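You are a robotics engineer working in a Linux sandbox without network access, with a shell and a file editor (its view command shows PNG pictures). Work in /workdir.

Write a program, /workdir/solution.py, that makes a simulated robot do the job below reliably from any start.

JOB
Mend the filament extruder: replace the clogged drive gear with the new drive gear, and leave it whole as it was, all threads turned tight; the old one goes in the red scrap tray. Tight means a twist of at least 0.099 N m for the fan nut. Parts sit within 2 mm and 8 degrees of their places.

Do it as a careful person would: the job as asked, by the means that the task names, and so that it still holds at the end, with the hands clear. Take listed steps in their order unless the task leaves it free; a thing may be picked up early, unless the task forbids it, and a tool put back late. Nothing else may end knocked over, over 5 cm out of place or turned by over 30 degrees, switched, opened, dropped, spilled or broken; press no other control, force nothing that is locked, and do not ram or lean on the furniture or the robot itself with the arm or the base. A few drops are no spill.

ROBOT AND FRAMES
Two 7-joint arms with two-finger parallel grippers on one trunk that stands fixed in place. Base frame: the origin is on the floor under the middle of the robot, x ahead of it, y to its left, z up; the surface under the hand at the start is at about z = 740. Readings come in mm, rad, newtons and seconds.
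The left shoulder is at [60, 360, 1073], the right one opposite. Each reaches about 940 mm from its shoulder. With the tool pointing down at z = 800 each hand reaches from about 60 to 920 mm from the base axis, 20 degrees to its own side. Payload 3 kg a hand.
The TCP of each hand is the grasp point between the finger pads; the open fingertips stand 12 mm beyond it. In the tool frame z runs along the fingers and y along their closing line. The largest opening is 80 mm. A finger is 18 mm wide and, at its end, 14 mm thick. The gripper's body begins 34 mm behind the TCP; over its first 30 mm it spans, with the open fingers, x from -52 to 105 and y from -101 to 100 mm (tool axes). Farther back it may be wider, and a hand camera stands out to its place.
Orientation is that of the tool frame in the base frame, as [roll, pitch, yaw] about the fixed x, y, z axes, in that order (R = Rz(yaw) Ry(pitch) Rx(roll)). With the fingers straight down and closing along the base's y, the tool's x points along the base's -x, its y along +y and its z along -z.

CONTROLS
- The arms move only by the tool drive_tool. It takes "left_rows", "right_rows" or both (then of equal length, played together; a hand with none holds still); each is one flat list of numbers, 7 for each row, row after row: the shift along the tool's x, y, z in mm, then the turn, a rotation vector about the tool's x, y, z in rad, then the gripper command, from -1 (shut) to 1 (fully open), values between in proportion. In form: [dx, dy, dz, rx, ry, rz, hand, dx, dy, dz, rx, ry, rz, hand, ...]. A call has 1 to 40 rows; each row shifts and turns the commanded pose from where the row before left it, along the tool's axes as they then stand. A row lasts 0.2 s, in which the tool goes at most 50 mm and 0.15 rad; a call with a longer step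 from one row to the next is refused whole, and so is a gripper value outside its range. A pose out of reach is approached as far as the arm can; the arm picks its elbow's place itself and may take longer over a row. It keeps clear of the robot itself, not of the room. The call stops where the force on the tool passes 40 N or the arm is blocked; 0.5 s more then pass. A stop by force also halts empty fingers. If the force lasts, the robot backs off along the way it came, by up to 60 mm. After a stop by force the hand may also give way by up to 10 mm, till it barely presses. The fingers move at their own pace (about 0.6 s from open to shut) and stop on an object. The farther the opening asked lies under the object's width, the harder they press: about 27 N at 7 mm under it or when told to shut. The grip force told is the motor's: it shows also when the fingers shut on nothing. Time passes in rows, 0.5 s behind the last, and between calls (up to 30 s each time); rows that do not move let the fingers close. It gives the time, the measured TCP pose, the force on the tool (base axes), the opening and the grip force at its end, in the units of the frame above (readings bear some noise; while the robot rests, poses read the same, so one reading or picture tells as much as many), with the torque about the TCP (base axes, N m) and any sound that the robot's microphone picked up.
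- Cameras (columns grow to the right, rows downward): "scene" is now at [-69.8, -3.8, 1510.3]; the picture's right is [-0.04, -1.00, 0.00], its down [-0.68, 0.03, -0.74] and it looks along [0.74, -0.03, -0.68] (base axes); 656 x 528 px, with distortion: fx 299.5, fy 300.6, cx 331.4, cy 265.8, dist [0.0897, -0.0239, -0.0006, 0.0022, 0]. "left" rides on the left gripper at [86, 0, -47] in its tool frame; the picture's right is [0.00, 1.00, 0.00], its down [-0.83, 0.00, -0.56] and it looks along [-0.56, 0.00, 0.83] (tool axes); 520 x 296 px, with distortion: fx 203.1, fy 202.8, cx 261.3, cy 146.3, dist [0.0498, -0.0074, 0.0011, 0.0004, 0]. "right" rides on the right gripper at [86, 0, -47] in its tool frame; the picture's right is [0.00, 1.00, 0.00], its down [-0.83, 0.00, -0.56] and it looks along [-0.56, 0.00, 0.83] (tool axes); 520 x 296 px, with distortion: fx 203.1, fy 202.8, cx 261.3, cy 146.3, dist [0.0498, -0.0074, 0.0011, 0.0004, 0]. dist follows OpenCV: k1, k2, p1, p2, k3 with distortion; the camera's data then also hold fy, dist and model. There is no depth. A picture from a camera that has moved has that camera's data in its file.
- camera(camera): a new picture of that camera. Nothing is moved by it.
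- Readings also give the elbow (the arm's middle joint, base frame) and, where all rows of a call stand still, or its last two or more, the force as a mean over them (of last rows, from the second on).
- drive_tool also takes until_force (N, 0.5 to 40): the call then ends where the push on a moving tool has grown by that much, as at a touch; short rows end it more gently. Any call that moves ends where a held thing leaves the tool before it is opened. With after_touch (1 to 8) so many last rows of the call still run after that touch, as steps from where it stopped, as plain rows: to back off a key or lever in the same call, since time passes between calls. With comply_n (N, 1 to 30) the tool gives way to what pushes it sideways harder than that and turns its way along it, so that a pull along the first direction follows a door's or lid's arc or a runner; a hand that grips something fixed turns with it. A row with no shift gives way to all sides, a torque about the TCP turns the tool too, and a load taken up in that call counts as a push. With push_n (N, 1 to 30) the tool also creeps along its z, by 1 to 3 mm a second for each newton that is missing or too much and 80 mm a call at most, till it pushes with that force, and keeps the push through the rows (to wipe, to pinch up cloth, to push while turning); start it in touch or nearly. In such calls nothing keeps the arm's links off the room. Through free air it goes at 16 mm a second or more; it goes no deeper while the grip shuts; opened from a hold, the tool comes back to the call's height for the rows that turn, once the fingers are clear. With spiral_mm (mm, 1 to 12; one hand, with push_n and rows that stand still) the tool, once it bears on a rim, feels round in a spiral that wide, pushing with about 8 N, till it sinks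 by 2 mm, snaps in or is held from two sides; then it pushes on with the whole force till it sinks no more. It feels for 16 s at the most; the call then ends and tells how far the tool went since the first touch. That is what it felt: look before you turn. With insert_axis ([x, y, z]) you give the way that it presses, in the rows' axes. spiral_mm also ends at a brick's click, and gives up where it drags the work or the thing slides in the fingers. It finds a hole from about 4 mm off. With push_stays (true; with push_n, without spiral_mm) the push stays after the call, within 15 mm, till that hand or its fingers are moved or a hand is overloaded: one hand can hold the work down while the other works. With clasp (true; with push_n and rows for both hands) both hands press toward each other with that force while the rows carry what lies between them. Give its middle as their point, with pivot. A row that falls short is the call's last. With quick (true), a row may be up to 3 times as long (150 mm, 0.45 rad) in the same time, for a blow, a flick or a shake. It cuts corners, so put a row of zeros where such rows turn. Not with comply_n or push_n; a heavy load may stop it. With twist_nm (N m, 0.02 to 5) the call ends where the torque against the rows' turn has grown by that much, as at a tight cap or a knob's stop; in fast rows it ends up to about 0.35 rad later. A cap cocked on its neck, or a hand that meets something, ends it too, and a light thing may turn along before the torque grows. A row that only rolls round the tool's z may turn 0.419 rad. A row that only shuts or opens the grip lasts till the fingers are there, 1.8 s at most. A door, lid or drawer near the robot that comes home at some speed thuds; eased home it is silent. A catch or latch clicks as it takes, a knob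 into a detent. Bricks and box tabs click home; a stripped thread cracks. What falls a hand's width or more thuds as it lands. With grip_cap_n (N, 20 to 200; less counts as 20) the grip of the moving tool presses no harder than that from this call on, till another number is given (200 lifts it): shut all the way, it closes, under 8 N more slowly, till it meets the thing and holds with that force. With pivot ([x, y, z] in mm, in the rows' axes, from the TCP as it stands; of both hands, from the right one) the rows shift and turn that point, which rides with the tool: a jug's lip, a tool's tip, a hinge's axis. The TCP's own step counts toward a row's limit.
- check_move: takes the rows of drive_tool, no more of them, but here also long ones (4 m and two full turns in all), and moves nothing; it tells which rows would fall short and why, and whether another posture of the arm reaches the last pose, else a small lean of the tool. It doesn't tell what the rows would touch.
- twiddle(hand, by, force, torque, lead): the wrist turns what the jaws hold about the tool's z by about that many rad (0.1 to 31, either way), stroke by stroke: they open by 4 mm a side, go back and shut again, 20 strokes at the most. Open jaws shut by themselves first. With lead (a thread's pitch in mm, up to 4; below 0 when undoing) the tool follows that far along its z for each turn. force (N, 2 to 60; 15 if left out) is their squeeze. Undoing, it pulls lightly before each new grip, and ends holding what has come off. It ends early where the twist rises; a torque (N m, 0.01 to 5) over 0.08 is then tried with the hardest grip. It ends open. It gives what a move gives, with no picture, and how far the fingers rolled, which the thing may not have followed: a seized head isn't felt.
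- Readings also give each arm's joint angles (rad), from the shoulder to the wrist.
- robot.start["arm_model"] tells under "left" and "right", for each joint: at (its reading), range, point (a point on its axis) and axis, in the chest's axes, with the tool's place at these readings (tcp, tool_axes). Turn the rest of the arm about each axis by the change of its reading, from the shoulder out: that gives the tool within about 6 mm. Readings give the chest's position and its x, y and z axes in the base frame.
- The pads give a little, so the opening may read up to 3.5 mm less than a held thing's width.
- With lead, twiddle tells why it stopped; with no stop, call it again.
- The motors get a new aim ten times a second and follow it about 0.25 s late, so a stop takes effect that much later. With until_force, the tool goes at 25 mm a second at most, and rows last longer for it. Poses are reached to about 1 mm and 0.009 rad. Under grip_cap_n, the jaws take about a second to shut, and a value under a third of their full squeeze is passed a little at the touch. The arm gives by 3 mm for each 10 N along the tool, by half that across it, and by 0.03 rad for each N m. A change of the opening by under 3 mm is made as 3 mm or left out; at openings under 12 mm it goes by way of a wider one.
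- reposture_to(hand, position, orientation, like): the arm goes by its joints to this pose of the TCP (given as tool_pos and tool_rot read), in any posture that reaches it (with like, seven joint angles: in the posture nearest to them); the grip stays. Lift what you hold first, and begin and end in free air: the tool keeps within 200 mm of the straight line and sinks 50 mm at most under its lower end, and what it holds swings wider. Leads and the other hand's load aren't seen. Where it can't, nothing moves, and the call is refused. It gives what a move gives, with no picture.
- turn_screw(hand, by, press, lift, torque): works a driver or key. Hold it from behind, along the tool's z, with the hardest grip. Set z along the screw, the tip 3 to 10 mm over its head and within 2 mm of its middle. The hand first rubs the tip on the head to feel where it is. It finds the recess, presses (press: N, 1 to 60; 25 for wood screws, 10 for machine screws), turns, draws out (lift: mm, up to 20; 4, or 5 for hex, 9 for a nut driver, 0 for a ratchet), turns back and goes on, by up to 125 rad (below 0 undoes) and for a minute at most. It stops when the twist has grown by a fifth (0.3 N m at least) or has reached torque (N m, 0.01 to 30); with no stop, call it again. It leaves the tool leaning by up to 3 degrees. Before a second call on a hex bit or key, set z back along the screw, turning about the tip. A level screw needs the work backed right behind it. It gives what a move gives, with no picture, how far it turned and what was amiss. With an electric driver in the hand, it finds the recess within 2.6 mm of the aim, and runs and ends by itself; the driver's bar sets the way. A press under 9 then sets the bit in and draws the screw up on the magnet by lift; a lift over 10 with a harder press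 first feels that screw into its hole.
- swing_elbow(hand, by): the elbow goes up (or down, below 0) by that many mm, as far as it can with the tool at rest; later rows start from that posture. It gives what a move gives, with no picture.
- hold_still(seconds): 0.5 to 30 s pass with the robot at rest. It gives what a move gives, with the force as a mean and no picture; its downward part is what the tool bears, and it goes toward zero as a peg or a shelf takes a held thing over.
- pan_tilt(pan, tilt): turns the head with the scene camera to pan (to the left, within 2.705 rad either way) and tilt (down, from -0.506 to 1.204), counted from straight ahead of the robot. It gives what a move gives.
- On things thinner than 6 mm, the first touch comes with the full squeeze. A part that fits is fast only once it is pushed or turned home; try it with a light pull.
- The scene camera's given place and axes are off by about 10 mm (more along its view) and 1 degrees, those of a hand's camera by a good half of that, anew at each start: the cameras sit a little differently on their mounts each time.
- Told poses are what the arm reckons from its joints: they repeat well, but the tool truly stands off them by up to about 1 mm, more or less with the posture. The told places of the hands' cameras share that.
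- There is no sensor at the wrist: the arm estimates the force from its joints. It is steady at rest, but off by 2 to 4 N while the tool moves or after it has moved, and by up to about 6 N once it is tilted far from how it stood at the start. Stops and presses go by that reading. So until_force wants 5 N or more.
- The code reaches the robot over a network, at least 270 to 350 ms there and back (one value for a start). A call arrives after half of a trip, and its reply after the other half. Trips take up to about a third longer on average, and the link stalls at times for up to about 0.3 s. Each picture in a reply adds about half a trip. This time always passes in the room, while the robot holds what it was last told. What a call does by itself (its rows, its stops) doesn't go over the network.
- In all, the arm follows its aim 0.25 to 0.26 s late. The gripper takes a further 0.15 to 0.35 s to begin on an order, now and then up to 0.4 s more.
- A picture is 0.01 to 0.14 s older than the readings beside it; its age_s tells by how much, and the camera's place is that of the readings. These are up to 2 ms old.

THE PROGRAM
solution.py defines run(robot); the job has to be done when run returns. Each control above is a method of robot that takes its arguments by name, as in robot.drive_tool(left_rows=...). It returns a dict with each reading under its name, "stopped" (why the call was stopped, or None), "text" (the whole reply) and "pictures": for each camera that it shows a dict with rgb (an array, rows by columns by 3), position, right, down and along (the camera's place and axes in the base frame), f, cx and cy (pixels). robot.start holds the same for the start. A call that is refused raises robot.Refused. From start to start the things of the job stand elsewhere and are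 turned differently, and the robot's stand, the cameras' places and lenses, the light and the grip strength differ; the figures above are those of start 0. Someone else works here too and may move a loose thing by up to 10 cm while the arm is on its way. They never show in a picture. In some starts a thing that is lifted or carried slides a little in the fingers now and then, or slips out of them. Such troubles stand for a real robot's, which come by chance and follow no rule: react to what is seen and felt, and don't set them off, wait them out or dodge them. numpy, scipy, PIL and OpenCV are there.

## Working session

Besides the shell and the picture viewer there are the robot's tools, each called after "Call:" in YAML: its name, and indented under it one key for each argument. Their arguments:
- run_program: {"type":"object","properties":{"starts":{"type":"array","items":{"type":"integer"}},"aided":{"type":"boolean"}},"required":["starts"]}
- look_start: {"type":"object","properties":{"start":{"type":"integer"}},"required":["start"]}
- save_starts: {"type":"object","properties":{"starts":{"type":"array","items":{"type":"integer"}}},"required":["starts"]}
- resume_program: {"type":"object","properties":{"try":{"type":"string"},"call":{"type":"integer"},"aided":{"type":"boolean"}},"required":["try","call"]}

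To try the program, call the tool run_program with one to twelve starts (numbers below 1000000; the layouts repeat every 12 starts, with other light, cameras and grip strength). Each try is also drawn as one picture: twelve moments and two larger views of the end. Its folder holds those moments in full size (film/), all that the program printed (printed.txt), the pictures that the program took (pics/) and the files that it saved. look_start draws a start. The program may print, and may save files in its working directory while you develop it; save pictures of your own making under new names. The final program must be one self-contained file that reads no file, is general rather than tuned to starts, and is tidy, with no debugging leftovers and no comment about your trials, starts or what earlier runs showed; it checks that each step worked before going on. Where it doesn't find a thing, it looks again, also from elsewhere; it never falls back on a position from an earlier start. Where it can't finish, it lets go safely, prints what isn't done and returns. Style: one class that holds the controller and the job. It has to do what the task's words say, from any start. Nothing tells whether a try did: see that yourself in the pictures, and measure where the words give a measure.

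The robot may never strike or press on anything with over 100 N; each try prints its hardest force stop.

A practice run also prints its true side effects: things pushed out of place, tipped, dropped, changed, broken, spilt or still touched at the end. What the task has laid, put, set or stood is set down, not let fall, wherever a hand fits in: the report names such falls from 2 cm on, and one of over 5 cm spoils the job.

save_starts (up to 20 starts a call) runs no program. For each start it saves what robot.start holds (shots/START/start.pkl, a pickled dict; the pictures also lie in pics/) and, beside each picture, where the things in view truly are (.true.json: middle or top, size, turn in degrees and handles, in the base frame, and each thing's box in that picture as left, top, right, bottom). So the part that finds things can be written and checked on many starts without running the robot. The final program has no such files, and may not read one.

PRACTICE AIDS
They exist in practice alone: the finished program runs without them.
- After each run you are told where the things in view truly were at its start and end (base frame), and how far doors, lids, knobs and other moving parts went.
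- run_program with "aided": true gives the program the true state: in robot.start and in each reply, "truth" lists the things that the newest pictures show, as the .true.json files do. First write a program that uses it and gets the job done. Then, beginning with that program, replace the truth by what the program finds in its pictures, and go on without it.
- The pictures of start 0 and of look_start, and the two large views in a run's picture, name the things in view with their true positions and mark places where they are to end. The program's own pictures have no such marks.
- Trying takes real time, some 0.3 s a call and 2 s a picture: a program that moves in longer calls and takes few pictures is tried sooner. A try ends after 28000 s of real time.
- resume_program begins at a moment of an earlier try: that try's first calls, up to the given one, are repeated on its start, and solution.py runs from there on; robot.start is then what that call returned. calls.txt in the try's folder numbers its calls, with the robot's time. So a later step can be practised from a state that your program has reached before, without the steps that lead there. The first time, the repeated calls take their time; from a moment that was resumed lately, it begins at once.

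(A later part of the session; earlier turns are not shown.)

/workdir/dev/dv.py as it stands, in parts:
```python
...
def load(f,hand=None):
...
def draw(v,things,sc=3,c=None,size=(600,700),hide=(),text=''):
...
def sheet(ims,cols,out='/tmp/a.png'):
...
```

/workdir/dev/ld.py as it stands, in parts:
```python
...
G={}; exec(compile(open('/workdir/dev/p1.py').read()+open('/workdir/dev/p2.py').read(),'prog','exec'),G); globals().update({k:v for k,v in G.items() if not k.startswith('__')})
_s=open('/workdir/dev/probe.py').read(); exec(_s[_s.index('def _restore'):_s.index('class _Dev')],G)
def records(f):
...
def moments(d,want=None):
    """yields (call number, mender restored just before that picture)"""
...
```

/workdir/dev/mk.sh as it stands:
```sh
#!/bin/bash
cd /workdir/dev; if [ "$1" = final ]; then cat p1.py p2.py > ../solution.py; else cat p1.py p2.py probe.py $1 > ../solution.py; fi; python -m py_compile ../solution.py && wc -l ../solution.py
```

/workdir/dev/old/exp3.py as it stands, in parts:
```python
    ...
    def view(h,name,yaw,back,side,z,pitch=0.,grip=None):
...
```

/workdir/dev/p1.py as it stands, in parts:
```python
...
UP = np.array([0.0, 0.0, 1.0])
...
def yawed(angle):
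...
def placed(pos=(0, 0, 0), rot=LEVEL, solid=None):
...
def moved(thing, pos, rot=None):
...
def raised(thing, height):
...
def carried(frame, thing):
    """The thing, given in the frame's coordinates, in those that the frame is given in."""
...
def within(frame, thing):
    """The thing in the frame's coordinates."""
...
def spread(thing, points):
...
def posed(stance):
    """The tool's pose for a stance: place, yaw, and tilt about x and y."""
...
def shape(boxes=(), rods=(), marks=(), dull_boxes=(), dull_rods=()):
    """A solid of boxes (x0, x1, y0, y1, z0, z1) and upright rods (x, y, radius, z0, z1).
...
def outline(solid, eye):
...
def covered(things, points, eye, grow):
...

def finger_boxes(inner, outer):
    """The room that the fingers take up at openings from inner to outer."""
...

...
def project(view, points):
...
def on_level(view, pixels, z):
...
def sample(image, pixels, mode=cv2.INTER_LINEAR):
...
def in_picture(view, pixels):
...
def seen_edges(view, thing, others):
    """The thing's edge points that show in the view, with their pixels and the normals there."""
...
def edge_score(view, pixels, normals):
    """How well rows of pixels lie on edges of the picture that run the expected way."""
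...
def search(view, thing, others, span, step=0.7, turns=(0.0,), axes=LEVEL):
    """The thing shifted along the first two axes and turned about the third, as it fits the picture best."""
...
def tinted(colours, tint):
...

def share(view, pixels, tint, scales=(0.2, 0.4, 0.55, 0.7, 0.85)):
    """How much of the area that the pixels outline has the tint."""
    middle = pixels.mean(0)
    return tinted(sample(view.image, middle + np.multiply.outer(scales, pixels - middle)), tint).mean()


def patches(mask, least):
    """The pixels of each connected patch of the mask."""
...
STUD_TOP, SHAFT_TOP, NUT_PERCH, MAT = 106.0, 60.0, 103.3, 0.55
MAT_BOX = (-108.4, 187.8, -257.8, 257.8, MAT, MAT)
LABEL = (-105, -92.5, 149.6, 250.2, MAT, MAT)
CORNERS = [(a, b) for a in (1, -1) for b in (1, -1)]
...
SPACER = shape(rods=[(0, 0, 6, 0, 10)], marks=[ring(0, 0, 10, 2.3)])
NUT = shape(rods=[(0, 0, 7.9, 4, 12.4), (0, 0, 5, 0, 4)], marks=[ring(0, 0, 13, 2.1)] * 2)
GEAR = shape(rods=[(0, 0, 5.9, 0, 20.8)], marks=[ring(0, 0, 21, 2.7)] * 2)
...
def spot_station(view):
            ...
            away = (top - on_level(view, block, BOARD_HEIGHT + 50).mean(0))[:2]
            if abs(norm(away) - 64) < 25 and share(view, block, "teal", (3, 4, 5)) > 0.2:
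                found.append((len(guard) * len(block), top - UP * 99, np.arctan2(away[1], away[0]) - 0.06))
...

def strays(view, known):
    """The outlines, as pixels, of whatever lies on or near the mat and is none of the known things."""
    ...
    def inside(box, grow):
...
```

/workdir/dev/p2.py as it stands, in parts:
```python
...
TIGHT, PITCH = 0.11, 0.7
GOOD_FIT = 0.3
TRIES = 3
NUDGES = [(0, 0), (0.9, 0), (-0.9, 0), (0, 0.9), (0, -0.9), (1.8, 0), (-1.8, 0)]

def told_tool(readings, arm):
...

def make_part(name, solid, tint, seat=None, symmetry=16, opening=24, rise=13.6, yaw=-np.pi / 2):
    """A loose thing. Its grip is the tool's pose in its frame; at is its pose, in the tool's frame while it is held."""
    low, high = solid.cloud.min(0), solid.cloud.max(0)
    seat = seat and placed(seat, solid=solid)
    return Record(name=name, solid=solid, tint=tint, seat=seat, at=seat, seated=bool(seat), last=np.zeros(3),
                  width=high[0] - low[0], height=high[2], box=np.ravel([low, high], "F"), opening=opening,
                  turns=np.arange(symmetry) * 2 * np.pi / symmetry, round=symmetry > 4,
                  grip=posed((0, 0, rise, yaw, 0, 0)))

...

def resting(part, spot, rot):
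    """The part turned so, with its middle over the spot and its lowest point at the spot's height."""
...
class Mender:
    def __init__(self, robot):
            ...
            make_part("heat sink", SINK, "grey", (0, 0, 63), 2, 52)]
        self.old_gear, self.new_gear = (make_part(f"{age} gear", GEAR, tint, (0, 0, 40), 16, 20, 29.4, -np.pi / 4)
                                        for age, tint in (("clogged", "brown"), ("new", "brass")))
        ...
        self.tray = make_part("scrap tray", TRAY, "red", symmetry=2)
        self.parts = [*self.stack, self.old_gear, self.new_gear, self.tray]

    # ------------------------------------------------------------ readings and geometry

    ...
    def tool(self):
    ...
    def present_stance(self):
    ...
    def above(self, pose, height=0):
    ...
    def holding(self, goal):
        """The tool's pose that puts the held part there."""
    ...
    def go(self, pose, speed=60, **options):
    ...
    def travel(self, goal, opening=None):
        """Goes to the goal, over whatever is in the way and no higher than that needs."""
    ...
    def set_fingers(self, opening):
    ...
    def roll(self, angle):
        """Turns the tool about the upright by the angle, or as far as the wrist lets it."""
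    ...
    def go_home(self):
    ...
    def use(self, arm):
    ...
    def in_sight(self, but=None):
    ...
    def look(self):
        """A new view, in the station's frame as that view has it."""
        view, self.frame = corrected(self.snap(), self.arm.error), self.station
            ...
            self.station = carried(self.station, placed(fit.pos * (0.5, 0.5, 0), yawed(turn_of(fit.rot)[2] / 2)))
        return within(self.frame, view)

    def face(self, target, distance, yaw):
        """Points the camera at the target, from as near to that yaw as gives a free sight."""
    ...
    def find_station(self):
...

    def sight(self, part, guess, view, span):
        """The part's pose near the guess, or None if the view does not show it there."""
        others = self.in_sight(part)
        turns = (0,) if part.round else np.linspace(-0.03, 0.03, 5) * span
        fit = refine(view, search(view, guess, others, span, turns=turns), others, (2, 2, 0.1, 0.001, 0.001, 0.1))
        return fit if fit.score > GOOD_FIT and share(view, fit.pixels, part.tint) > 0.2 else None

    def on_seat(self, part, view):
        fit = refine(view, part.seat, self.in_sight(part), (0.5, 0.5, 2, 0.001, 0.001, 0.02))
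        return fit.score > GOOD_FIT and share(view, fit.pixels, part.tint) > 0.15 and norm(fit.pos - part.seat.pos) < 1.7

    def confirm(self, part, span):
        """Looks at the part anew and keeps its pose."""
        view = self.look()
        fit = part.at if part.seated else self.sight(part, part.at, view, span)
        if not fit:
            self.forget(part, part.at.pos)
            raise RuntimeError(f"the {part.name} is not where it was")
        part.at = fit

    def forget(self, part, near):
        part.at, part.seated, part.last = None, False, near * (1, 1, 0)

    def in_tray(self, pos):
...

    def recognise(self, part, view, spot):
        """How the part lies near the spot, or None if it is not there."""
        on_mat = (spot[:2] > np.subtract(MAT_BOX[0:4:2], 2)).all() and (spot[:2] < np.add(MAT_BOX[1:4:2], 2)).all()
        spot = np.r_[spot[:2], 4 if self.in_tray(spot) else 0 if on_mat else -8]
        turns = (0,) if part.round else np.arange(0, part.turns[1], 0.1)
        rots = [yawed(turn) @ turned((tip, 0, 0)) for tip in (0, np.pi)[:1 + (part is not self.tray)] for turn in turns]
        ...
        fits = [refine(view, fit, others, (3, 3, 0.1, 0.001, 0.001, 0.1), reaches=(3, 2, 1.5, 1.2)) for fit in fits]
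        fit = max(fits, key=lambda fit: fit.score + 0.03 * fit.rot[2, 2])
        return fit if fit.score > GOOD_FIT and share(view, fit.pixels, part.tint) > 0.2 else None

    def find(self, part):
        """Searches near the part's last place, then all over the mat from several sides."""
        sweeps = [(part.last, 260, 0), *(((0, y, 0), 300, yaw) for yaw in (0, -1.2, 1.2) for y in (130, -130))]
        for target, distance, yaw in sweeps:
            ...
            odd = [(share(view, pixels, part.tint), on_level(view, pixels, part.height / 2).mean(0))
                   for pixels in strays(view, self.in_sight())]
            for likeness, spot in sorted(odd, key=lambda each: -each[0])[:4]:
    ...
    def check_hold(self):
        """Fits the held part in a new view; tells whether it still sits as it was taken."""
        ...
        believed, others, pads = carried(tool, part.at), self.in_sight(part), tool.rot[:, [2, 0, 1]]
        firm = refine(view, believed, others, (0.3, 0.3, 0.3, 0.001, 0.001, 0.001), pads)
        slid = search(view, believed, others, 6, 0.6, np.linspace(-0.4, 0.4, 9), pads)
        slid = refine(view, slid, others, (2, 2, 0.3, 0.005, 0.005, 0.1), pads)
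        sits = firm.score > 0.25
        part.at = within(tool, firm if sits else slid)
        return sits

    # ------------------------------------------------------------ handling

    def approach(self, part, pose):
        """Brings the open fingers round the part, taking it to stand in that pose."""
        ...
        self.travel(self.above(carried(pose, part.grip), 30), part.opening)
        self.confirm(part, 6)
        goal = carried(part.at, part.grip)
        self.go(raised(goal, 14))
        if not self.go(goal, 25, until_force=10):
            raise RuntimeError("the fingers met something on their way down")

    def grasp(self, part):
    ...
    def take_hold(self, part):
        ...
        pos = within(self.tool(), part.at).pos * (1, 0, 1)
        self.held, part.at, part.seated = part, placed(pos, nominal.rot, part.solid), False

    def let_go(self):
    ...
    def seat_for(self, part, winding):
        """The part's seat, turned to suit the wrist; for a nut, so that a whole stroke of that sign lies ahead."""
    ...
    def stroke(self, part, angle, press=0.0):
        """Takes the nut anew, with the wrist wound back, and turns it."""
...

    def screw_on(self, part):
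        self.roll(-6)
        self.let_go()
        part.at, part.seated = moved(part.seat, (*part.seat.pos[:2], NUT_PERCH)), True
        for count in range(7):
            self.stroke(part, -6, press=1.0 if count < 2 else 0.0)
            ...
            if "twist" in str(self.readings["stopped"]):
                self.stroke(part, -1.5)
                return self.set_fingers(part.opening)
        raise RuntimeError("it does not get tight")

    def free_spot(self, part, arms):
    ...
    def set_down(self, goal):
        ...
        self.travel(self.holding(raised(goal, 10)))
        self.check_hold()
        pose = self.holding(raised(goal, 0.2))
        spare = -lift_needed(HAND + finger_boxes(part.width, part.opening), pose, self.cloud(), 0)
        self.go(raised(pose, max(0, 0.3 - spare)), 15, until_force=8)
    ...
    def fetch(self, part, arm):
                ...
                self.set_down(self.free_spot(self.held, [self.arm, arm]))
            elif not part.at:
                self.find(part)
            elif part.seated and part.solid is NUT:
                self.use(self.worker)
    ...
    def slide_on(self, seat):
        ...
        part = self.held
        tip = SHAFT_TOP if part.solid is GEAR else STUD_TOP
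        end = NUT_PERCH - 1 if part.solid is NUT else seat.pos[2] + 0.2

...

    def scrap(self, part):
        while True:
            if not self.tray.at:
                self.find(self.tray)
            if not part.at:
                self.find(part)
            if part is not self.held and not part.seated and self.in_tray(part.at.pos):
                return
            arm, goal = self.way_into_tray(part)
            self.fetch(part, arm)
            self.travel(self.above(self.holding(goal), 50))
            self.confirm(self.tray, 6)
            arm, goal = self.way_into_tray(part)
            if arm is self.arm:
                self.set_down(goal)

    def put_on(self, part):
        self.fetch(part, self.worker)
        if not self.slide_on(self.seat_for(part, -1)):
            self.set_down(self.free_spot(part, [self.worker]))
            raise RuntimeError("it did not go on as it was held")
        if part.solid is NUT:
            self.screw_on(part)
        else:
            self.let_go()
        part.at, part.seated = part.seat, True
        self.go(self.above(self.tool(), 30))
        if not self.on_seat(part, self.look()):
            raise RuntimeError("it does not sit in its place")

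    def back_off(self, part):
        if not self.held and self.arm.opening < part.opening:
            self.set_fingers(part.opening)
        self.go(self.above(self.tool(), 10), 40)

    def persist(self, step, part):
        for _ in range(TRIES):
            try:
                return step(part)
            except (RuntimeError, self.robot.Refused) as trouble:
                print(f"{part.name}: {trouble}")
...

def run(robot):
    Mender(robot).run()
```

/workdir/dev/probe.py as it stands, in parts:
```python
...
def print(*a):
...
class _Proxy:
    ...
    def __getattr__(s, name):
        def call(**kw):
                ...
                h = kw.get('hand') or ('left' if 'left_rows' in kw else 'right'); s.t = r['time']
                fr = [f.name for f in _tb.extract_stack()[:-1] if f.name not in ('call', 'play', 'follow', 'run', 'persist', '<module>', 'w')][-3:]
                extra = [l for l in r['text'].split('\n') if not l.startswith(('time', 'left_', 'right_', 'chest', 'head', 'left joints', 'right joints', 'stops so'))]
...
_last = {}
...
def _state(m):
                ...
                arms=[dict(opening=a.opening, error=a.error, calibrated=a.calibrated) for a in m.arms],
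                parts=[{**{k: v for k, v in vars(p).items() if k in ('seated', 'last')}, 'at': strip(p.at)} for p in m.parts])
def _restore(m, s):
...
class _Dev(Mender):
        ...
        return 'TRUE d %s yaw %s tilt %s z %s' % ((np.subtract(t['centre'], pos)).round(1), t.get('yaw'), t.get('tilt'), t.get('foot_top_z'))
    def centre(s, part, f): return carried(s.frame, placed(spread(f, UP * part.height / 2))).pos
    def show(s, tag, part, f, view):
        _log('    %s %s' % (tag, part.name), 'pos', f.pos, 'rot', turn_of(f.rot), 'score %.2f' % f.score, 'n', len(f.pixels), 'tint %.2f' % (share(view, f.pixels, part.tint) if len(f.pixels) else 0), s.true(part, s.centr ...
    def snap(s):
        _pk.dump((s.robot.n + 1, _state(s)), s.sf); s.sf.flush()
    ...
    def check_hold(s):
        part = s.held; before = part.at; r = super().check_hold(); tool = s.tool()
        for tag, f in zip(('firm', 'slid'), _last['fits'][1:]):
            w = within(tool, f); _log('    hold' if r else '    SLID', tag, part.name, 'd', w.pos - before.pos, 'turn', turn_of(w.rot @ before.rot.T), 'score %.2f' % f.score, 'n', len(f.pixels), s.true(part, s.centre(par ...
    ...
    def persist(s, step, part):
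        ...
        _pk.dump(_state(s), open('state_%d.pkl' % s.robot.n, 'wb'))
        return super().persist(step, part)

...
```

```bash
cd /workdir/dev; python - <<'E'
def rep(a,b,c=1):
    global s
    assert s.count(a)==c,(a,s.count(a)); s=s.replace(a,b)
def cut(a,b,new):
    global s
    i=s.index(a); j=s.index(b,i) if b else len(s); s=s[:i]+new+s[j:]
s=open('p1.py').read()
cut('def strays(',None,'''def strays(view, known, tint):
    """The pixels of each thing that lies on or near the mat and is none of the known ones."""
    marked = norm(np.concatenate(view.slope, -1), axis=-1) > 8
    rows, columns = np.nonzero(marked if tint == "grey" else marked | tinted(view.image, tint))
    points = on_level(view, np.c_[columns, rows], 0)
    odd = over(TABLE, points) & (over(MAT_BOX, points, -4) | ~over(MAT_BOX, points, 11)) & ~over(LABEL, points, 4)
    odd[odd] = ~covered(known, points[odd], view.pos, 3.0)
    mask = np.zeros(view.image.shape[:2], bool)
    mask[rows[odd], columns[odd]] = True
    return patches(mask, 20)
''')
rep('''def finger_boxes(''','''def over(box, points, grow=0.0):
    return ((points[..., :2] > np.subtract(box[0:4:2], grow)) & (points[..., :2] < np.add(box[1:4:2], grow))).all(-1)


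def finger_boxes(''')
rep('''LABEL = (''','''TABLE = (-330, 186, -380, 350, -8, -8)
LABEL = (''')
open('p1.py','w').write(s)

s=open('p2.py').read()
rep('TRIES = 3\n','TRIES = 4\n')
rep('''opening=24, rise=13.6, yaw=-np.pi / 2):''','''opening=24, rise=13.6, yaw=0.0, tip=STUD_TOP):''')
rep('''placed(seat, solid=solid)
    return Record(name=name, solid=solid, tint=tint, seat=seat, at=seat, seated=bool(seat), last=np.zeros(3),
''','''placed(seat, yawed(yaw), solid)
    return Record(name=name, solid=solid, tint=tint, seat=seat, tip=tip, at=seat, seated=bool(seat), fast=False, last=np.zeros(3),
''')
rep('grip=posed((0, 0, rise, yaw, 0, 0)))','grip=posed((0, 0, rise, -np.pi / 2, 0, 0)))')
rep('16, 20, 29.4, -np.pi / 4)','16, 20, 29.4, np.pi / 4, SHAFT_TOP)')
rep('''        self.parts = [*self.stack, self.old_gear, self.new_gear, self.tray]
''','''        self.parts = [*self.stack, self.old_gear, self.new_gear, self.tray]
        self.rebuild = [self.new_gear, *self.stack[::-1]]
''')
rep('''        """A new view, in the station's frame as that view has it."""''','''        """A new view, in the station's frame as that view has it. Loose things that it shows to be gone are forgotten."""''')
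rep('''        return within(self.frame, view)

    def face''','''        view = within(self.frame, view)
        for part in self.parts:
            if part.at and not part.seated and part is not self.held and self.is_gone(part, view):
                self.forget(part, part.at.pos)
        return view

    def is_gone(self, part, view):
        others, points = self.in_sight(part), spread(part.at, part.solid.cloud)
        if not in_picture(view, project(view, points)).all() or covered(others, points, view.pos, 0.5).mean() > 0.3:
            return False
        fit = refine(view, part.at, others, (1.5, 1.5, 0.1, 0.001, 0.001, 0.02))
        return -1 < fit.score < 0.15 and share(view, fit.pixels, part.tint) < 0.3

    def face''')
cut('    def sight(','    def confirm(','''    def sight(self, part, guess, view, span):
        """The part's pose near the guess, or None if the view does not show it there."""
        others = self.in_sight(part)
        turns = (0,) if part.round else np.linspace(-0.03, 0.03, 5) * span
        return credible(part, view, refine(view, search(view, guess, others, span, turns=turns), others, FLAT_SLACK))

    def on_studs(self, part, view):
        """The part's pose if it is on its studs or its shaft, at whatever height."""
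        others = self.in_sight(part)
        fits = [refine(view, raised(part.seat, height), others, (0.3, 0.3, 2, 0.001, 0.001, 0.02))
                for height in np.arange(0, part.tip - part.seat.pos[2] + 1, 2.0)]
        return credible(part, view, max(fits, key=lambda fit: fit.score))

    def check_seat(self, part, view):
        """Takes the part to be where the view shows it on its studs; tells whether that is right down."""
        fit = self.on_studs(part, view)
        down = bool(fit) and fit.pos[2] < part.seat.pos[2] + 1.7
        part.at = part.seat if down else fit and raised(part.seat, fit.pos[2] - part.seat.pos[2])
        part.seated, part.last = down or bool(fit and part.solid is NUT), part.seat.pos * (1, 1, 0)
        return down

''')
rep('''def resting(''','''def credible(part, view, fit):
    return fit if fit.score > GOOD_FIT and share(view, fit.pixels, part.tint) > 0.15 else None


def resting(''')
rep('GOOD_FIT = 0.3\n','GOOD_FIT = 0.3\nFLAT_SLACK = (2, 2, 0.1, 0.001, 0.001, 0.1)\n')
rep('''        view = self.look()
        fit = part.at if part.seated else self.sight(part, part.at, view, span)
        if not fit:
            self.forget(part, part.at.pos)
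''','''        guess, view = part.at, self.look()
        fit = guess if part.seated else self.sight(part, guess, view, span)
        if not fit:
            self.forget(part, guess.pos)
''')
rep('''        on_mat = (spot[:2] > np.subtract(MAT_BOX[0:4:2], 2)).all() and (spot[:2] < np.add(MAT_BOX[1:4:2], 2)).all()
        spot = np.r_[spot[:2], 4 if self.in_tray(spot) else 0 if on_mat else -8]
''','''        spot = np.r_[spot[:2], 4 if self.in_tray(spot) else 0 if over(MAT_BOX, spot, 2) else TABLE[5]]
''')
rep('''        fit = max(fits, key=lambda fit: fit.score + 0.03 * fit.rot[2, 2])
        return fit if fit.score > GOOD_FIT and share(view, fit.pixels, part.tint) > 0.2 else None
''','''        return credible(part, view, max(fits, key=lambda fit: fit.score + 0.03 * fit.rot[2, 2]))
''')
rep('''        """Searches near the part's last place, then all over the mat from several sides."""
''','''        """Searches on the studs if it was lost there, near its last place, and then all over the mat from several sides."""
        if part.seat and norm(part.last) < 40 and part.last.any():
            self.face(part.seat.pos + UP * part.height, 120, part.grip_yaw)
            self.check_seat(part, self.look())
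            if part.at:
                return
''')
rep('part.height, 120, part.grip_yaw)','part.height, 120, self.present_stance()[3])')
rep(' and norm(part.last) < 40 and part.last.any():',' and norm(part.last) < 40:')
rep('last=np.zeros(3),','last=np.array([0.0, -60.0, 0.0]),')
rep('strays(view, self.in_sight())]','strays(view, self.in_sight(), part.tint)]')
rep('''        firm = refine(view, believed, others, (0.3, 0.3, 0.3, 0.001, 0.001, 0.001), pads)
        slid = search(view, believed, others, 6, 0.6, np.linspace(-0.4, 0.4, 9), pads)
        slid = refine(view, slid, others, (2, 2, 0.3, 0.005, 0.005, 0.1), pads)
        sits = firm.score > 0.25
        part.at = within(tool, firm if sits else slid)
        return sits
''','''        firm = refine(view, believed, others, (1.0, 0.1, 0.2, 0.001, 0.001, 0.001), pads)
        slid = search(view, believed, others, 6, 0.6, np.linspace(-0.4, 0.4, 9), pads)
        slid = refine(view, slid, others, (2, 2, 0.3, 0.005, 0.005, 0.1), pads)
        sits = firm.score > 0.25
        if sits:
            part.at = within(tool, firm)
        return sits
''')
rep('''        self.confirm(part, 6)
        goal = carried(part.at, part.grip)
        self.go(raised(goal, 14))
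        if not self.go(goal, 25, until_force=10):
''','''        self.confirm(part, 6)
        self.require_order()
        goal = carried(part.at, part.grip)
        self.go(raised(goal, 14))
        if not self.go(goal, 25, until_force=10) or self.tool().pos[2] > goal.pos[2] + 2.2:
''')
rep('''    def approach(''','''    def require_order(self):
        for part in self.parts:
            if not part.at:
                raise RuntimeError(f"the {part.name} was moved and may be in the way")

    def approach(''')
rep('''    def screw_on(self, part):
        self.roll(-6)
        self.let_go()
        part.at, part.seated = moved(part.seat, (*part.seat.pos[:2], NUT_PERCH)), True
''','''    def tighten(self, part):
        """Runs the nut down with the open fingers round it, and turns it tight."""
''')
rep('''        self.check_hold()
        pose = self.holding(raised(goal, 0.2))''','''        self.check_hold()
        self.require_order()
        pose = self.holding(raised(goal, 0.2))''')
rep('''            elif not part.at:
                self.find(part)
            elif part.seated and''','''            elif part.seated and''')
rep('''        tip = SHAFT_TOP if part.solid is GEAR else STUD_TOP
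        end = NUT''','''        tip, end = part.tip, NUT''')
rep('''tip, end = part.tip, NUT_PERCH - 1 if part.solid is NUT else seat.pos[2] + 0.2''','''tip, end = part.tip, (NUT_PERCH - 1 if part.solid is NUT else seat.pos[2] + 0.2)''')
cut('    def scrap(','def run(robot)','''    def scrap(self, part):
        arm, goal = self.way_into_tray(part)
        self.fetch(part, arm)
        self.travel(self.above(self.holding(goal), 50))
        self.confirm(self.tray, 6)
        arm, goal = self.way_into_tray(part)
        if arm is self.arm:
            self.set_down(goal)

    def put_on(self, part):
        self.fetch(part, self.worker)
        if not self.slide_on(self.seat_for(part, -1)):
            self.set_down(self.free_spot(part, [self.worker]))
            raise RuntimeError("it did not go on as it was held")
        if part.solid is NUT:
            self.roll(-6)
        self.let_go()
        part.at, part.seated = raised(part.seat, NUT_PERCH - part.seat.pos[2] if part.solid is NUT else 0), True
        self.fasten(part, True)

    def fasten(self, part, in_reach=False):
        """Turns a nut tight, and makes sure that the part sits right down in its place."""
        if part.solid is NUT:
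            if not in_reach:
                self.use(self.worker)
                self.approach(part, moved(part.at, part.at.pos, self.seat_for(part, -1).rot))
            self.tighten(part)
        if in_reach or part.solid is NUT:
            self.go(self.above(self.tool(), 30))
        part.fast = self.check_seat(part, self.look())
        if not part.fast:
            raise RuntimeError("it does not sit right down in its place")

    def steps_left(self):
        """The steps that the job still needs as things stand, in their order."""
        steps = [(self.find, part) for part in self.parts[::-1] if not part.at]
        old = self.old_gear
        if old.seated:
            steps += [(self.take_off, part) for part in self.stack if part.seated or part is self.held]
        if not old.at or old is self.held or not self.in_tray(old.at.pos):
            steps.append((self.scrap, old))
        for part in self.rebuild:
            if old.seated or not part.seated:
                steps.append((self.put_on, part))
            elif part.solid is NUT and not part.fast:
                steps.append((self.fasten, part))
        return steps

    def take_stock(self, part):
        """Backs off from the part and looks over the whole mat."""
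        if not self.held and self.arm.opening < part.opening:
            self.set_fingers(part.opening)
        self.go(self.above(self.tool(), 10), 40)
        for y in (140, -120):
            if all(part.at for part in self.parts):
                self.face(np.array([0.0, y, 0.0]), 300, 0)
                self.look()

    def attempt(self, step, part):
        try:
            step(part)
        except (RuntimeError, self.robot.Refused) as trouble:
            print(f"{part.name}: {trouble}")
            self.take_stock(part)

    def run(self):
        tried = []
        try:
            self.find_station()
            while self.steps_left():
                step, part = self.steps_left()[0]
                tried.append((step, id(part)))
                if tried.count(tried[-1]) > TRIES:
                    raise RuntimeError(f"the {part.name} keeps failing")
                self.attempt(step, part)
            print("The extruder is mended.")
        except (RuntimeError, self.robot.Refused) as trouble:
            left = ", ".join(f"{step.__name__.replace('_', ' ')} {part.name}" for step, part in self.steps_left())
            print(f"Giving up: {trouble}. Not done: {left}.")
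            if self.held:
                self.set_down(self.free_spot(self.held, [self.arm]))
        self.go_home()


''')
open('p2.py','w').write(s)
s=open('probe.py').read()
cut('    def on_seat(','    def recognise(','''    def on_studs(s, part, view):
        _last['fits'] = []; r = super().on_studs(part, view); s.show('seat' if r else 'NOSEAT', part, max(_last['fits'], key=lambda f: f.score), view); return r
    def is_gone(s, part, view):
        r = super().is_gone(part, view)
        if r: s.show('GONE', part, _last['fits'][-1], view)
        return r
''')
rep("_last['fits'][1:]","_last['fits'][-2:]")
rep("s.true(part, s.centre(part, f)))\n        return r","s.intool(part, before))\n        return r")
rep("    def centre(s","""    def intool(s, part, before):
        T = [t for t in s.robot.truth if _NAMES[part.name] in t['name'] and 'centre' in t]; tool = told_tool(s.readings, s.arm)
        if not T: return ''
        t = min(T, key=lambda t: norm(t['centre'] - tool.pos))
        return 'TRUE shift %s tilt %s' % ((within(tool, placed(t['centre'])).pos - spread(before, UP * part.height / 2)).round(1), t.get('tilt'))
    def centre(s""")
rep('def persist(','def attempt('); rep('super().persist(','super().attempt('); rep("'persist'","'attempt'"); rep("('seated', 'last')","('seated', 'last', 'fast')")
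open('probe.py','w').write(s)
E
./mk.sh
cat > /tmp/h.py <<'E'
import sys; sys.path.insert(0,'/workdir/dev')
from ld import *
import collections
S=collections.defaultdict(list)
for d in ('014_start13','014_start12','014_start14','014_start19'):
    for n,m in moments('/workdir/runs/'+d):
        if not m.arm.calibrated: continue
        had=[bool(p.at) for p in m.parts]; v=m.look()
        for p,h in zip(m.parts,had):
            if h and not p.at: print(d,n,'gone',p.name)
        if m.held and norm(m.tool().pos[:2])<40: continue
        order=[m.new_gear,*m.stack[::-1]]
        for k,p in enumerate(order):
            if any(q.seated and q.seat.pos[2]>p.seat.pos[2] for q in order) or (p is m.new_gear and m.old_gear.seated): continue
            if any(not q.seated and p.seat.pos[2]>q.seat.pos[2]>41 for q in order): continue
            px=project(v,spread(p.seat,p.solid.cloud))
            if not in_picture(v,px).all() or norm(v.pos-p.seat.pos)>200: continue
            o=m.in_sight(p); fs=[refine(v,raised(p.seat,h),o,(.3,.3,2,.001,.001,.02)) for h in np.arange(0,p.tip-p.seat.pos[2]+1,2.)]
            f=max(fs,key=lambda f:f.score)
            if len(f.pixels): S[p.name,p.seated].append('%.2f/%.1f/%+.1f'%(f.score,share(v,f.pixels,p.tint),f.pos[2]-p.seat.pos[2]))
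for k in sorted(S): L=sorted(S[k],reverse=not k[1]); print(k,len(L),' '.join(L[:8]))
E
python /tmp/h.py
```

```text
1145 ../solution.py
014_start13 239 gone fan guard
014_start13 270 gone fan guard
014_start13 273 gone fan guard
014_start13 287 gone fan guard
014_start13 321 gone fan guard
('fan', False) 6 0.14/0.3/+21.8 0.12/0.3/+21.7 0.12/0.2/+15.8 0.10/0.2/+16.4 0.09/0.5/+4.1 0.08/0.2/+21.7
('fan', True) 9 0.52/1.0/+0.0 0.54/1.0/+0.1 0.57/1.0/+0.1 0.58/1.0/+0.2 0.59/1.0/-0.2 0.59/1.0/-0.2 0.59/1.0/-0.4 0.63/1.0/-0.0
('fan guard', False) 9 0.23/0.0/-1.0 0.19/0.0/-0.1 0.18/0.0/+0.1 0.17/0.0/+12.1 0.16/0.0/-0.6 0.16/0.0/+7.8 0.16/0.0/+5.9 0.16/0.0/+0.1
('fan guard', True) 9 0.63/1.0/+0.1 0.66/1.0/+0.0 0.67/1.0/+0.1 0.67/1.0/-0.0 0.70/1.0/+0.1 0.72/1.0/+0.0 0.72/1.0/-0.0 0.72/1.0/-0.0
('fan nut', False) 21 0.16/0.4/-0.8 0.14/0.0/+0.3 0.12/0.4/+3.7 0.12/0.0/+4.3 0.11/0.0/-0.1 0.10/0.0/+5.6 0.08/0.4/+1.7 0.08/0.2/+0.0
('fan nut', True) 26 0.32/0.0/+0.6 0.41/1.0/+0.1 0.44/1.0/+0.2 0.44/1.0/+0.4 0.47/0.9/+0.0 0.47/0.9/+0.4 0.47/0.9/-0.0 0.48/1.0/+0.0
('heat sink', False) 23 0.14/0.7/+4.0 0.14/0.6/+3.8 0.13/0.5/+3.6 0.12/0.3/+37.7 0.12/0.3/+37.6 0.11/0.5/+36.3 0.11/0.5/+34.6 0.11/0.4/+41.8
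('heat sink', True) 9 0.43/1.0/+0.4 0.47/1.0/+0.3 0.47/1.0/+0.3 0.48/1.0/+0.2 0.52/1.0/+0.1 0.52/1.0/+0.4 0.53/1.0/+0.3 0.53/1.0/+0.4
('new gear', False) 1 0.07/0.0/+6.1
('new gear', True) 22 0.30/0.5/+0.4 0.31/0.4/+0.1 0.32/0.3/+0.7 0.32/0.4/-0.2 0.32/0.5/-0.3 0.33/0.3/+0.2 0.33/0.5/+0.6 0.34/0.3/+0.1
('spacer', False) 24 0.36/0.8/+1.9 0.34/0.8/+2.7 0.34/0.8/+2.6 0.30/0.8/+1.9 0.25/1.0/+3.1 0.24/1.0/+5.7 0.24/1.0/+2.7 0.24/1.0/+2.3
('spacer', True) 23 -1.00/1.0/+0.0 0.34/1.0/+0.3 0.34/1.0/+0.3 0.36/1.0/+0.2 0.36/1.0/+0.4 0.38/1.0/-0.0 0.40/1.0/-0.1 0.41/1.0/+0.2
```

```bash
cd /workdir/dev; cat > /tmp/h.py <<'E'
import sys; sys.path.insert(0,'/workdir/dev')
from ld import *
R=[]
for d in ('014_start13','014_start12','014_start14','014_start19'):
    for n,m in moments('/workdir/runs/'+d):
        if not m.arm.calibrated or not m.stack[6].seated or m.stack[3].seated: continue
        v=m.look(); v.rgb=m.rgb
        if m.held and norm(m.tool().pos[:2])<40: continue
        for p in m.stack[4:6]:
            px=project(v,spread(p.seat,p.solid.cloud))
            if not in_picture(v,px).all() or norm(v.pos-p.seat.pos)>200: continue
            o=m.in_sight(p); fs=[refine(v,raised(p.seat,h),o,(.3,.3,2,.001,.001,.02)) for h in np.arange(0,p.tip-p.seat.pos[2]+1,2.)]
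            f=max(fs,key=lambda f:f.score); R.append((p.seated,f.score,draw(v,[f],5,p.seat.pos+UP*5,(250,300),hide=o,text='%s %d %.2f n%d'%(d[-2:],n,f.score,len(f.pixels)))))
A=sorted([r for r in R if not r[0]],key=lambda r:-r[1])[:5]; B=sorted([r for r in R if r[0] and r[1]>0],key=lambda r:r[1])[:5]
if os.path.exists('/tmp/a.png'): os.remove('/tmp/a.png')
sheet([r[2] for r in A+B],5)
E
python /tmp/h.py
```

```text
(no output)
```

View /tmp/a.png

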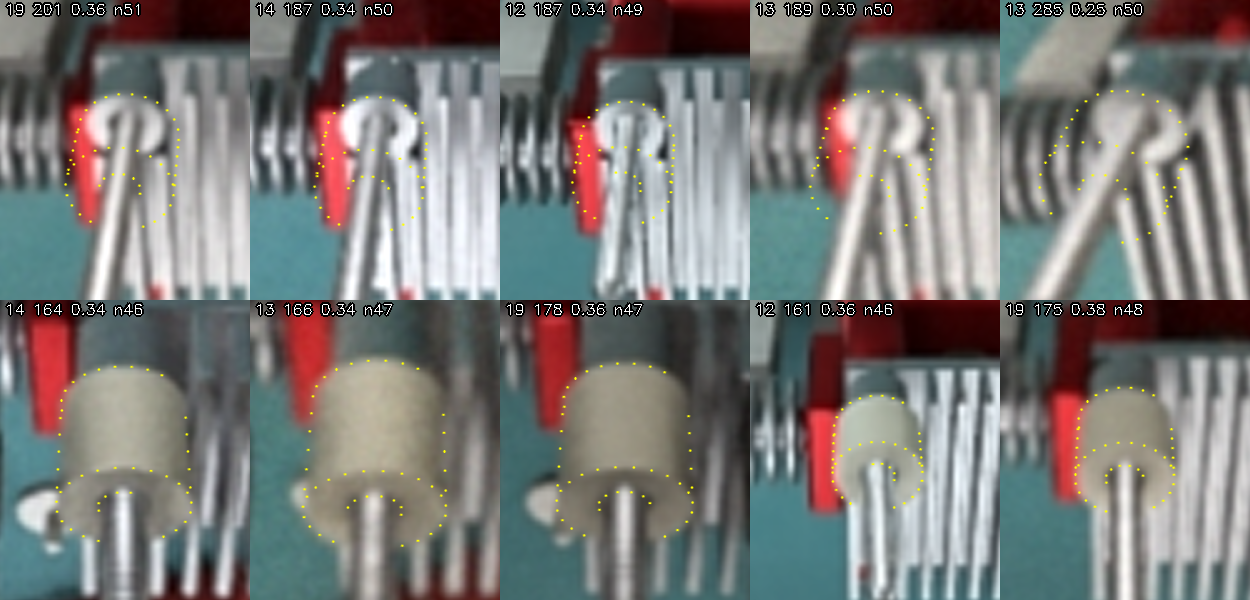

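```bash
cd /workdir/dev; python - <<'E'
def rep(a,b,c=1):
    global s
    assert s.count(a)==c,(a,s.count(a)); s=s.replace(a,b)
s=open('p2.py').read()
rep('''        return credible(part, view, max(fits, key=lambda fit: fit.score))
''','''        fit = max(fits, key=lambda fit: fit.score)
        points, pixels, normals = seen_edges(view, others[0], others[1:])
        behind = covered([fit], points, view.pos, -1)
        shows_through = behind.sum() > 5 and edge_score(view, pixels[None, behind], normals[behind])[0] > GOOD_FIT
        return None if shows_through else credible(part, view, fit)
''')
open('p2.py','w').write(s)
E
cat > /tmp/h.py <<'E'
import sys; sys.path.insert(0,'/workdir/dev')
from ld import *
import collections
S=collections.defaultdict(list)
for d in ('014_start13','014_start12','014_start14','014_start19'):
    for n,m in moments('/workdir/runs/'+d):
        if not m.arm.calibrated: continue
        v=m.look()
        if m.held and norm(m.tool().pos[:2])<40: continue
        order=[m.new_gear,*m.stack[::-1]]
        for k,p in enumerate(order):
            if any(q.seated and q.seat.pos[2]>p.seat.pos[2] for q in order) or (p is m.new_gear and m.old_gear.seated): continue
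            if any(not q.seated and p.seat.pos[2]>q.seat.pos[2]>41 for q in order): continue
            px=project(v,spread(p.seat,p.solid.cloud))
            if not in_picture(v,px).all() or norm(v.pos-p.seat.pos)>200: continue
            o=m.in_sight(p); fs=[refine(v,raised(p.seat,h),o,(.3,.3,2,.001,.001,.02)) for h in np.arange(0,p.tip-p.seat.pos[2]+1,2.)]
            f=max(fs,key=lambda f:f.score)
            P,px,nr=seen_edges(v,o[0],o[1:]); b=covered([f],P,v.pos,-1)
            if b.sum()>5 and (p.seated or f.score>0.2): S[p.name,p.seated].append('%.2f/%.2f(%d)'%(edge_score(v,px[None,b],nr[b])[0],f.score,b.sum()))
for k in sorted(S): L=sorted(S[k],key=lambda s:float(s.split('/')[0]),reverse=k[1]); print(k,len(L),' '.join(L[:8]))
E
python /tmp/h.py; ./mk.sh; OMP_NUM_THREADS=1 python mock.py 5 2>&1 | tail -12
```

```text
('fan', True) 9 0.13/0.65(61) 0.09/0.59(72) 0.09/0.54(31) 0.05/0.52(23) 0.05/0.59(71) 0.04/0.57(67) 0.02/0.59(72) 0.02/0.63(35)
('fan guard', False) 1 0.73/0.23(11)
('fan guard', True) 9 0.22/0.72(21) 0.14/0.76(15) 0.13/0.72(19) 0.11/0.70(21) 0.09/0.72(26) 0.06/0.63(12) 0.04/0.67(12) 0.04/0.66(12)
('fan nut', True) 25 0.23/0.56(12) 0.21/0.53(13) 0.21/0.56(16) 0.16/0.47(17) 0.15/0.49(12) 0.15/0.41(12) 0.12/0.54(17) 0.11/0.47(17)
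('heat sink', True) 9 0.30/0.52(219) 0.28/0.53(201) 0.24/0.48(210) 0.24/0.53(198) 0.21/0.43(208) 0.21/0.55(198) 0.20/0.52(202) 0.19/0.47(200)
('new gear', True) 20 0.43/0.40(14) 0.41/0.42(16) 0.28/0.30(15) 0.22/0.33(14) 0.20/0.38(8) 0.20/0.35(15) 0.20/0.42(14) 0.18/0.40(8)
('spacer', False) 10 0.25/0.36(15) 0.34/0.25(16) 0.37/0.34(16) 0.39/0.24(14) 0.41/0.30(20) 0.41/0.24(22) 0.44/0.34(16) 0.52/0.21(27)
('spacer', True) 21 0.31/0.42(20) 0.23/0.36(14) 0.20/0.49(12) 0.16/0.45(12) 0.16/0.38(18) 0.15/0.41(12) 0.15/0.43(12) 0.14/0.45(12)
1149 ../solution.py
   MOCK HIT [ -23.   23. -102.  102.  -66.  -36.] [[-14.05  15.89 106.  ]] [ 0.  -0.  69.3] 853.3
   MOCK HIT [ -23.   23. -102.  102.  -66.  -36.] [[-14.05  15.89 106.  ]] [ 0.  -0.  69.3] 853.3
   MOCK HIT [ -23.   23. -102.  102.  -66.  -36.] [[-14.05  15.89 106.  ]] [ 0.  -0.  69.3] 853.3
fan nut: it does not sit right down in its place
fan nut: it does not sit right down in its place
fan nut: it does not sit right down in its place
fan nut: it does not sit right down in its place
fan nut: it does not sit right down in its place
Giving up: the fan nut keeps failing. Not done: find fan nut, put on fan nut.
t 1206 hits 3 [('fan nut', [-15.4, 15.4, 99.0], np.float64(1.0)), ('fan nut', [15.4, -15.6, 99.0], np.float64(1.0)), ('fan guard', [0.0, -0.4, 93.9], np.float64(1.0)), ('cooling fan', [-0.0, -0.1, 84.2], np.float64(1.0)), ('spacer', [-15.5, 15.6, 74.2], np.float64(1.0)), ('spacer', [15.5, -15.4, 74.3], np.float64(1.0)), ('heat sink', [0.1, 0.1, 63.2], np.float64(1.0)), ('clogged', [69.9, -179.9, 4.0], np.float64(1.0)), ('new gear', [-0.1, 0.1, 40.2], np.float64(1.0))] in tray [-0.1  0.1  4. ]
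```

```bash
cd /workdir/dev; ls ../shots | tr '\n' ' '; cat > /tmp/h.py <<'E'
import sys; sys.path.insert(0,'/workdir/dev')
from ld import *
out=[]
for s in sorted(os.listdir('/workdir/shots'),key=int):
    d=pickle.load(open('/workdir/shots/%s/start.pkl'%s,'rb'))
    for c in ('left','right'):
        im=cv2.GaussianBlur(d['pictures'][c]['rgb'].astype(np.float32),(0,0),1)
        t=np.median(im[tinted(im,'teal')],0); g=np.median(im[tinted(im,'grey')&(im.max(-1)>90)],0)
        out.append((*g/g[1],*t/t[1],g[1],t[1]))
out=np.array(out); print(len(out)); print(out.min(0)); print(np.median(out,0)); print(out.max(0))
for d in ('014_start13','014_start12','014_start14','014_start19'):
    C=[]
    for n,m in moments('/workdir/runs/'+d):
        if not m.arm.calibrated or m.arm.side<0: continue
        v=m.look()
        for p in m.stack[4:6]:
            if p.at and p is not m.held and norm(v.pos-p.at.pos)<140:
                px=seen_edges(v,p.at,m.in_sight(p))[1]
                if len(px)>40: c=px.mean(0); col=sample(v.image,c+np.multiply.outer((.3,.6),px-c)).reshape(-1,3); C.append(np.median(col/col[:,1:2],0))
        t=np.median(v.image[tinted(v.image,'teal')],0)
    print(d,np.min(C,0),np.median(C,0),np.max(C,0),'mat',t/t[1])
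E
python /tmp/h.py
```

```text
0 1 10 11 2 3 4 5 6 7 8 9 24
[  0.97   1.     0.88   0.57   1.     0.93 143.37  90.37]
[  1.01   1.     0.93   0.62   1.     0.98 158.38 106.99]
[  1.1    1.     1.     0.68   1.     1.07 196.93 141.21]
014_start13 [1.05 1.   0.87] [1.05 1.   0.88] [1.06 1.   0.9 ] mat [0.63 1.   0.99]
014_start12 [0.97 1.   0.91] [0.98 1.   0.92] [0.98 1.   0.92] mat [0.58 1.   1.04]
014_start14 [1.01 1.   0.91] [1.01 1.   0.93] [1.02 1.   0.94] mat [0.62 1.   1.06]
014_start19 [1.04 1.   0.88] [1.04 1.   0.89] [1.05 1.   0.91] mat [0.62 1.   1.02]
```

```bash
cd /workdir/dev; python - <<'E'
def rep(a,b,c=1):
    global s
    assert s.count(a)==c,(a,s.count(a)); s=s.replace(a,b)
s=open('p2.py').read()
rep('''        points, pixels, normals = seen_edges(view, others[0], others[1:])
        behind = covered([fit], points, view.pos, -1)
        shows_through = behind.sum() > 5 and edge_score(view, pixels[None, behind], normals[behind])[0] > GOOD_FIT
        return None if shows_through else credible(part, view, fit)
''','''        # The heat sink's fins can mimic a spacer's outline, but not its plain face.
        return credible(part, view, fit) if part.solid is not SPACER or roughness(view, fit.pixels) < 9 else None
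''')
open('p2.py','w').write(s)
s=open('p1.py').read()
i=s.index('def share('); j=s.index('def patches(')
s=s[:i]+'''def inside(image, pixels, scales=(0.2, 0.4, 0.55, 0.7, 0.85)):
    """Samples of the area that the pixels outline."""
    middle = pixels.sum(0) / max(len(pixels), 1)
    return sample(image, middle + np.multiply.outer(scales, np.vstack([pixels, middle]) - middle))


def share(view, pixels, tint, **options):
    return tinted(inside(view.image, pixels, **options), tint).mean()


def roughness(view, pixels):
    return np.median(norm(inside(view.slope[0], pixels), axis=-1) + norm(inside(view.slope[1], pixels), axis=-1))


'''+s[j:]
rep('"teal", (3, 4, 5))','"teal", scales=(3, 4, 5))')
open('p1.py','w').write(s)
E
cat > /tmp/h.py <<'E'
import sys; sys.path.insert(0,'/workdir/dev')
from ld import *
R={True:[],False:[]}
for d in ('014_start13','014_start12','014_start14','014_start19'):
    for n,m in moments('/workdir/runs/'+d):
        if not m.arm.calibrated or not m.stack[6].seated or m.stack[3].seated: continue
        v=m.look(); v.rgb=m.rgb
        if m.held and norm(m.tool().pos[:2])<40: continue
        for p in m.stack[4:6]:
            px=project(v,spread(p.seat,p.solid.cloud))
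            if not in_picture(v,px).all() or norm(v.pos-p.seat.pos)>200: continue
            o=m.in_sight(p); fs=[refine(v,raised(p.seat,h),o,(.3,.3,2,.001,.001,.02)) for h in np.arange(0,p.tip-p.seat.pos[2]+1,2.)]
            f=max(fs,key=lambda f:f.score)
            if f.score>0.2: R[p.seated].append(round(float(G['roughness'](v,f.pixels)),1))
for k in R: print(k,sorted(R[k]))
E
python /tmp/h.py; grep -n "seat" /tmp/mock5/log.txt | tail -4 | cut -c1-150
```

```text
True [10.8, 10.8, 11.3, 11.3, 11.4, 11.4, 11.9, 12.5, 14.5, 14.7, 15.1, 15.2, 16.4, 18.8, 19.5, 21.7, 21.9, 22.0, 22.4, 22.6, 28.2, 33.9]
False [38.1, 39.2, 39.8, 42.3, 43.6, 44.6, 46.0, 47.8, 48.7, 54.9]
555:    seat fan nut pos [-15.55  15.44  99.18] rot [ 0. -0. -0.] score 0.37 n 75 tint 0.70 TRUE d [0.1 0.  0.1] yaw None tilt 0 z None
615:    seat fan nut pos [-15.57  15.41  99.23] rot [ 0. -0.  0.] score 0.36 n 75 tint 0.69 TRUE d [0.1 0.1 0.1] yaw None tilt 0 z None
675:    seat fan nut pos [-15.5   15.44  99.01] rot [ 0. -0.  0.] score 0.37 n 75 tint 0.69 TRUE d [-0.   0.   0.3] yaw None tilt 0 z None
735:    seat fan nut pos [-15.57  15.44  99.25] rot [ 0. -0. -0.] score 0.38 n 75 tint 0.70 TRUE d [0.1 0.  0.1] yaw None tilt 0 z None
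```

```bash
cd /workdir/dev; sed -i 's/    return np.median(norm(inside(view.slope\[0\], pixels), axis=-1) + norm(inside(view.slope\[1\], pixels), axis=-1))/    return np.quantile(norm(inside(np.hypot(*view.slope), pixels), axis=-1), 0.2)/' p1.py; python /tmp/h.py; grep -n "NOSEAT" /tmp/mock5/log.txt | tail -2 | cut -c1-150
```

```text
True [3.4, 4.2, 5.0, 5.5, 5.7, 5.7, 5.8, 6.4, 6.8, 7.0, 7.5, 7.8, 7.8, 8.8, 9.6, 10.4, 10.5, 10.8, 11.1, 11.5, 14.4, 14.6]
False [19.7, 20.1, 20.8, 22.3, 24.2, 25.0, 25.8, 26.6, 28.6, 30.0]
729:    NOSEAT fan nut pos [-15.52  15.44  99.07] rot [ 0. -0. -0.] score 0.25 n 75 tint 0.36 TRUE d [ 0.1 -0.   0.3] yaw None tilt 0 z None
789:    NOSEAT fan nut pos [-15.52  15.42  99.06] rot [ 0. -0. -0.] score 0.27 n 75 tint 0.37 TRUE d [ 0.1 -0.   0.3] yaw None tilt 0 z None
```

```bash
cd /workdir/dev; python - <<'E'
def rep(a,b,c=1):
    global s
    assert s.count(a)==c,(a,s.count(a)); s=s.replace(a,b)
def cut(a,b,new):
    global s
    i=s.index(a); j=s.index(b,i) if b else len(s); s=s[:i]+new+s[j:]
s=open('p1.py').read()
cut('def inside(','def patches(','''def share(view, pixels, tint, scales=(0.2, 0.4, 0.55, 0.7, 0.85)):
    """How much of the area that the pixels outline has the tint."""
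    middle = pixels.mean(0)
    return tinted(sample(view.image, middle + np.multiply.outer(scales, pixels - middle)), tint).mean()


''')
open('p1.py','w').write(s)
s=open('p2.py').read()
cut('    def on_studs(','    def confirm(','''    def on_studs(self, part, view):
        """How far above its seat the part is on its studs or its shaft, or None if it is not on them."""
        others, heights = self.in_sight(part), np.arange(0, part.tip - part.seat.pos[2] + 1, 2.0)
        fits = [refine(view, raised(part.seat, height), others, (0.3, 0.3, 2, 0.001, 0.001, 0.02)) for height in heights]
        # A spacer cannot hang on its stud, and the heat sink's fins can mimic one that does.
        fits = [fit for fit in fits if credible(part, view, fit) and (part.solid is not SPACER or fit.pos[2] < part.seat.pos[2] + SEATED)]
        return max(fits, key=lambda fit: fit.score).pos[2] - part.seat.pos[2] if fits else None

    def check_seat(self, part):
        """Takes the part to be where a new view shows it on its studs; tells whether that is right down."""
        height = self.on_studs(part, self.look())
        if height is None:
            self.forget(part, part.seat.pos)
        elif height < SEATED:
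            part.at, part.seated = part.seat, True
        else:
            part.at, part.seated, part.tight = raised(part.seat, height), part.solid is NUT, False
        return part.at is part.seat

''')
rep('GOOD_FIT = 0.3\n','GOOD_FIT, SEATED = 0.3, 1.4\n')
rep('fast=False','tight=False')
rep('self.check_seat(part, self.look())\n            if','self.check_seat(part)\n            if')
rep('''self.held, part.at, part.seated = part, placed(pos, nominal.rot, part.solid), False''','''self.held, part.at, part.seated, part.tight = part, placed(pos, nominal.rot, part.solid), False, False''')
cut('    def put_on(','    def steps_left(','''    def put_on(self, part):
        self.fetch(part, self.worker)
        if not self.slide_on(self.seat_for(part, -1)):
            self.set_down(self.free_spot(part, [self.worker]))
            raise RuntimeError("it did not go on as it was held")
        if part.solid is NUT:
            self.roll(-6)
        self.let_go()
        part.at, part.seated = part.seat, True
        if part.solid is NUT:
            part.at = raised(part.seat, NUT_PERCH - part.seat.pos[2])
            self.screw_down(part)
        self.inspect(part)

    def tighten(self, part):
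        self.use(self.worker)
        self.approach(part, moved(part.at, part.at.pos, self.seat_for(part, -1).rot))
        self.screw_down(part)
        self.inspect(part)

    def inspect(self, part):
        self.go(self.above(self.tool(), 30))
        if not self.check_seat(part):
            raise RuntimeError("it is not seen to sit right down in its place")

''')
rep('''    def tighten(self, part):
        """Runs''','''    def screw_down(self, part):
        """Runs''')
rep('''                self.stroke(part, -1.5)
''','''                self.stroke(part, -1.5)
                part.tight = True
''')
rep('''not part.fast:
                steps.append((self.fasten, part))''','''not part.tight:
                steps.append((self.tighten, part))''')
open('p2.py','w').write(s)
s=open('probe.py').read()
rep("s.show('seat' if r else 'NOSEAT'","s.show('seat' if r is not None else 'NOSEAT'"); rep("'fast'","'tight'")
open('probe.py','w').write(s)
E
./mk.sh; (OMP_NUM_THREADS=1 python mock.py 5 2>&1 | tail -4 | cut -c1-200 &  OMP_NUM_THREADS=1 python mock.py 7 "[(4,((60,-60),(0,0,0.3))),(12,((-15.5,100),(0,0,1.3)))]" 2>&1 | grep -v HIT | tail -7 | cut -c1-200; wait)
```

```text
1151 ../solution.py
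   MOCK drop heat sink (-15.5, 100) (0, 0, 1.3)
heat sink: it slipped out of the fingers
heat sink: no hand can take it as it lies
heat sink: no hand can take it as it lies
heat sink: no hand can take it as it lies
Giving up: the heat sink keeps failing. Not done: put on heat sink, put on spacer, put on spacer, put on fan, put on fan guard, put on fan nut, put on fan nut.
t 477 hits 3 [('fan nut', [-20.0, 90.0, 0.0], np.float64(1.0)), ('fan nut', [-70.0, 90.1, 0.0], np.float64(1.0)), ('fan guard', [40.0, 90.0, 0.0], np.float64(1.0)), ('cooling fan', [60.0, -60.0, 0.0],
   MOCK HIT [ -23.   23. -102.  102.  -66.  -36.] [[-14.05  15.89 106.  ]] [-0.  -0.1 69.2] 853.2
fan nut: it is not seen to sit right down in its place
The extruder is mended.
t 778 hits 3 [('fan nut', [-15.5, 15.4, 99.0], np.float64(1.0)), ('fan nut', [15.5, -15.6, 99.0], np.float64(1.0)), ('fan guard', [-0.0, -0.3, 94.1], np.float64(1.0)), ('cooling fan', [0.0, -0.0, 84.2
```

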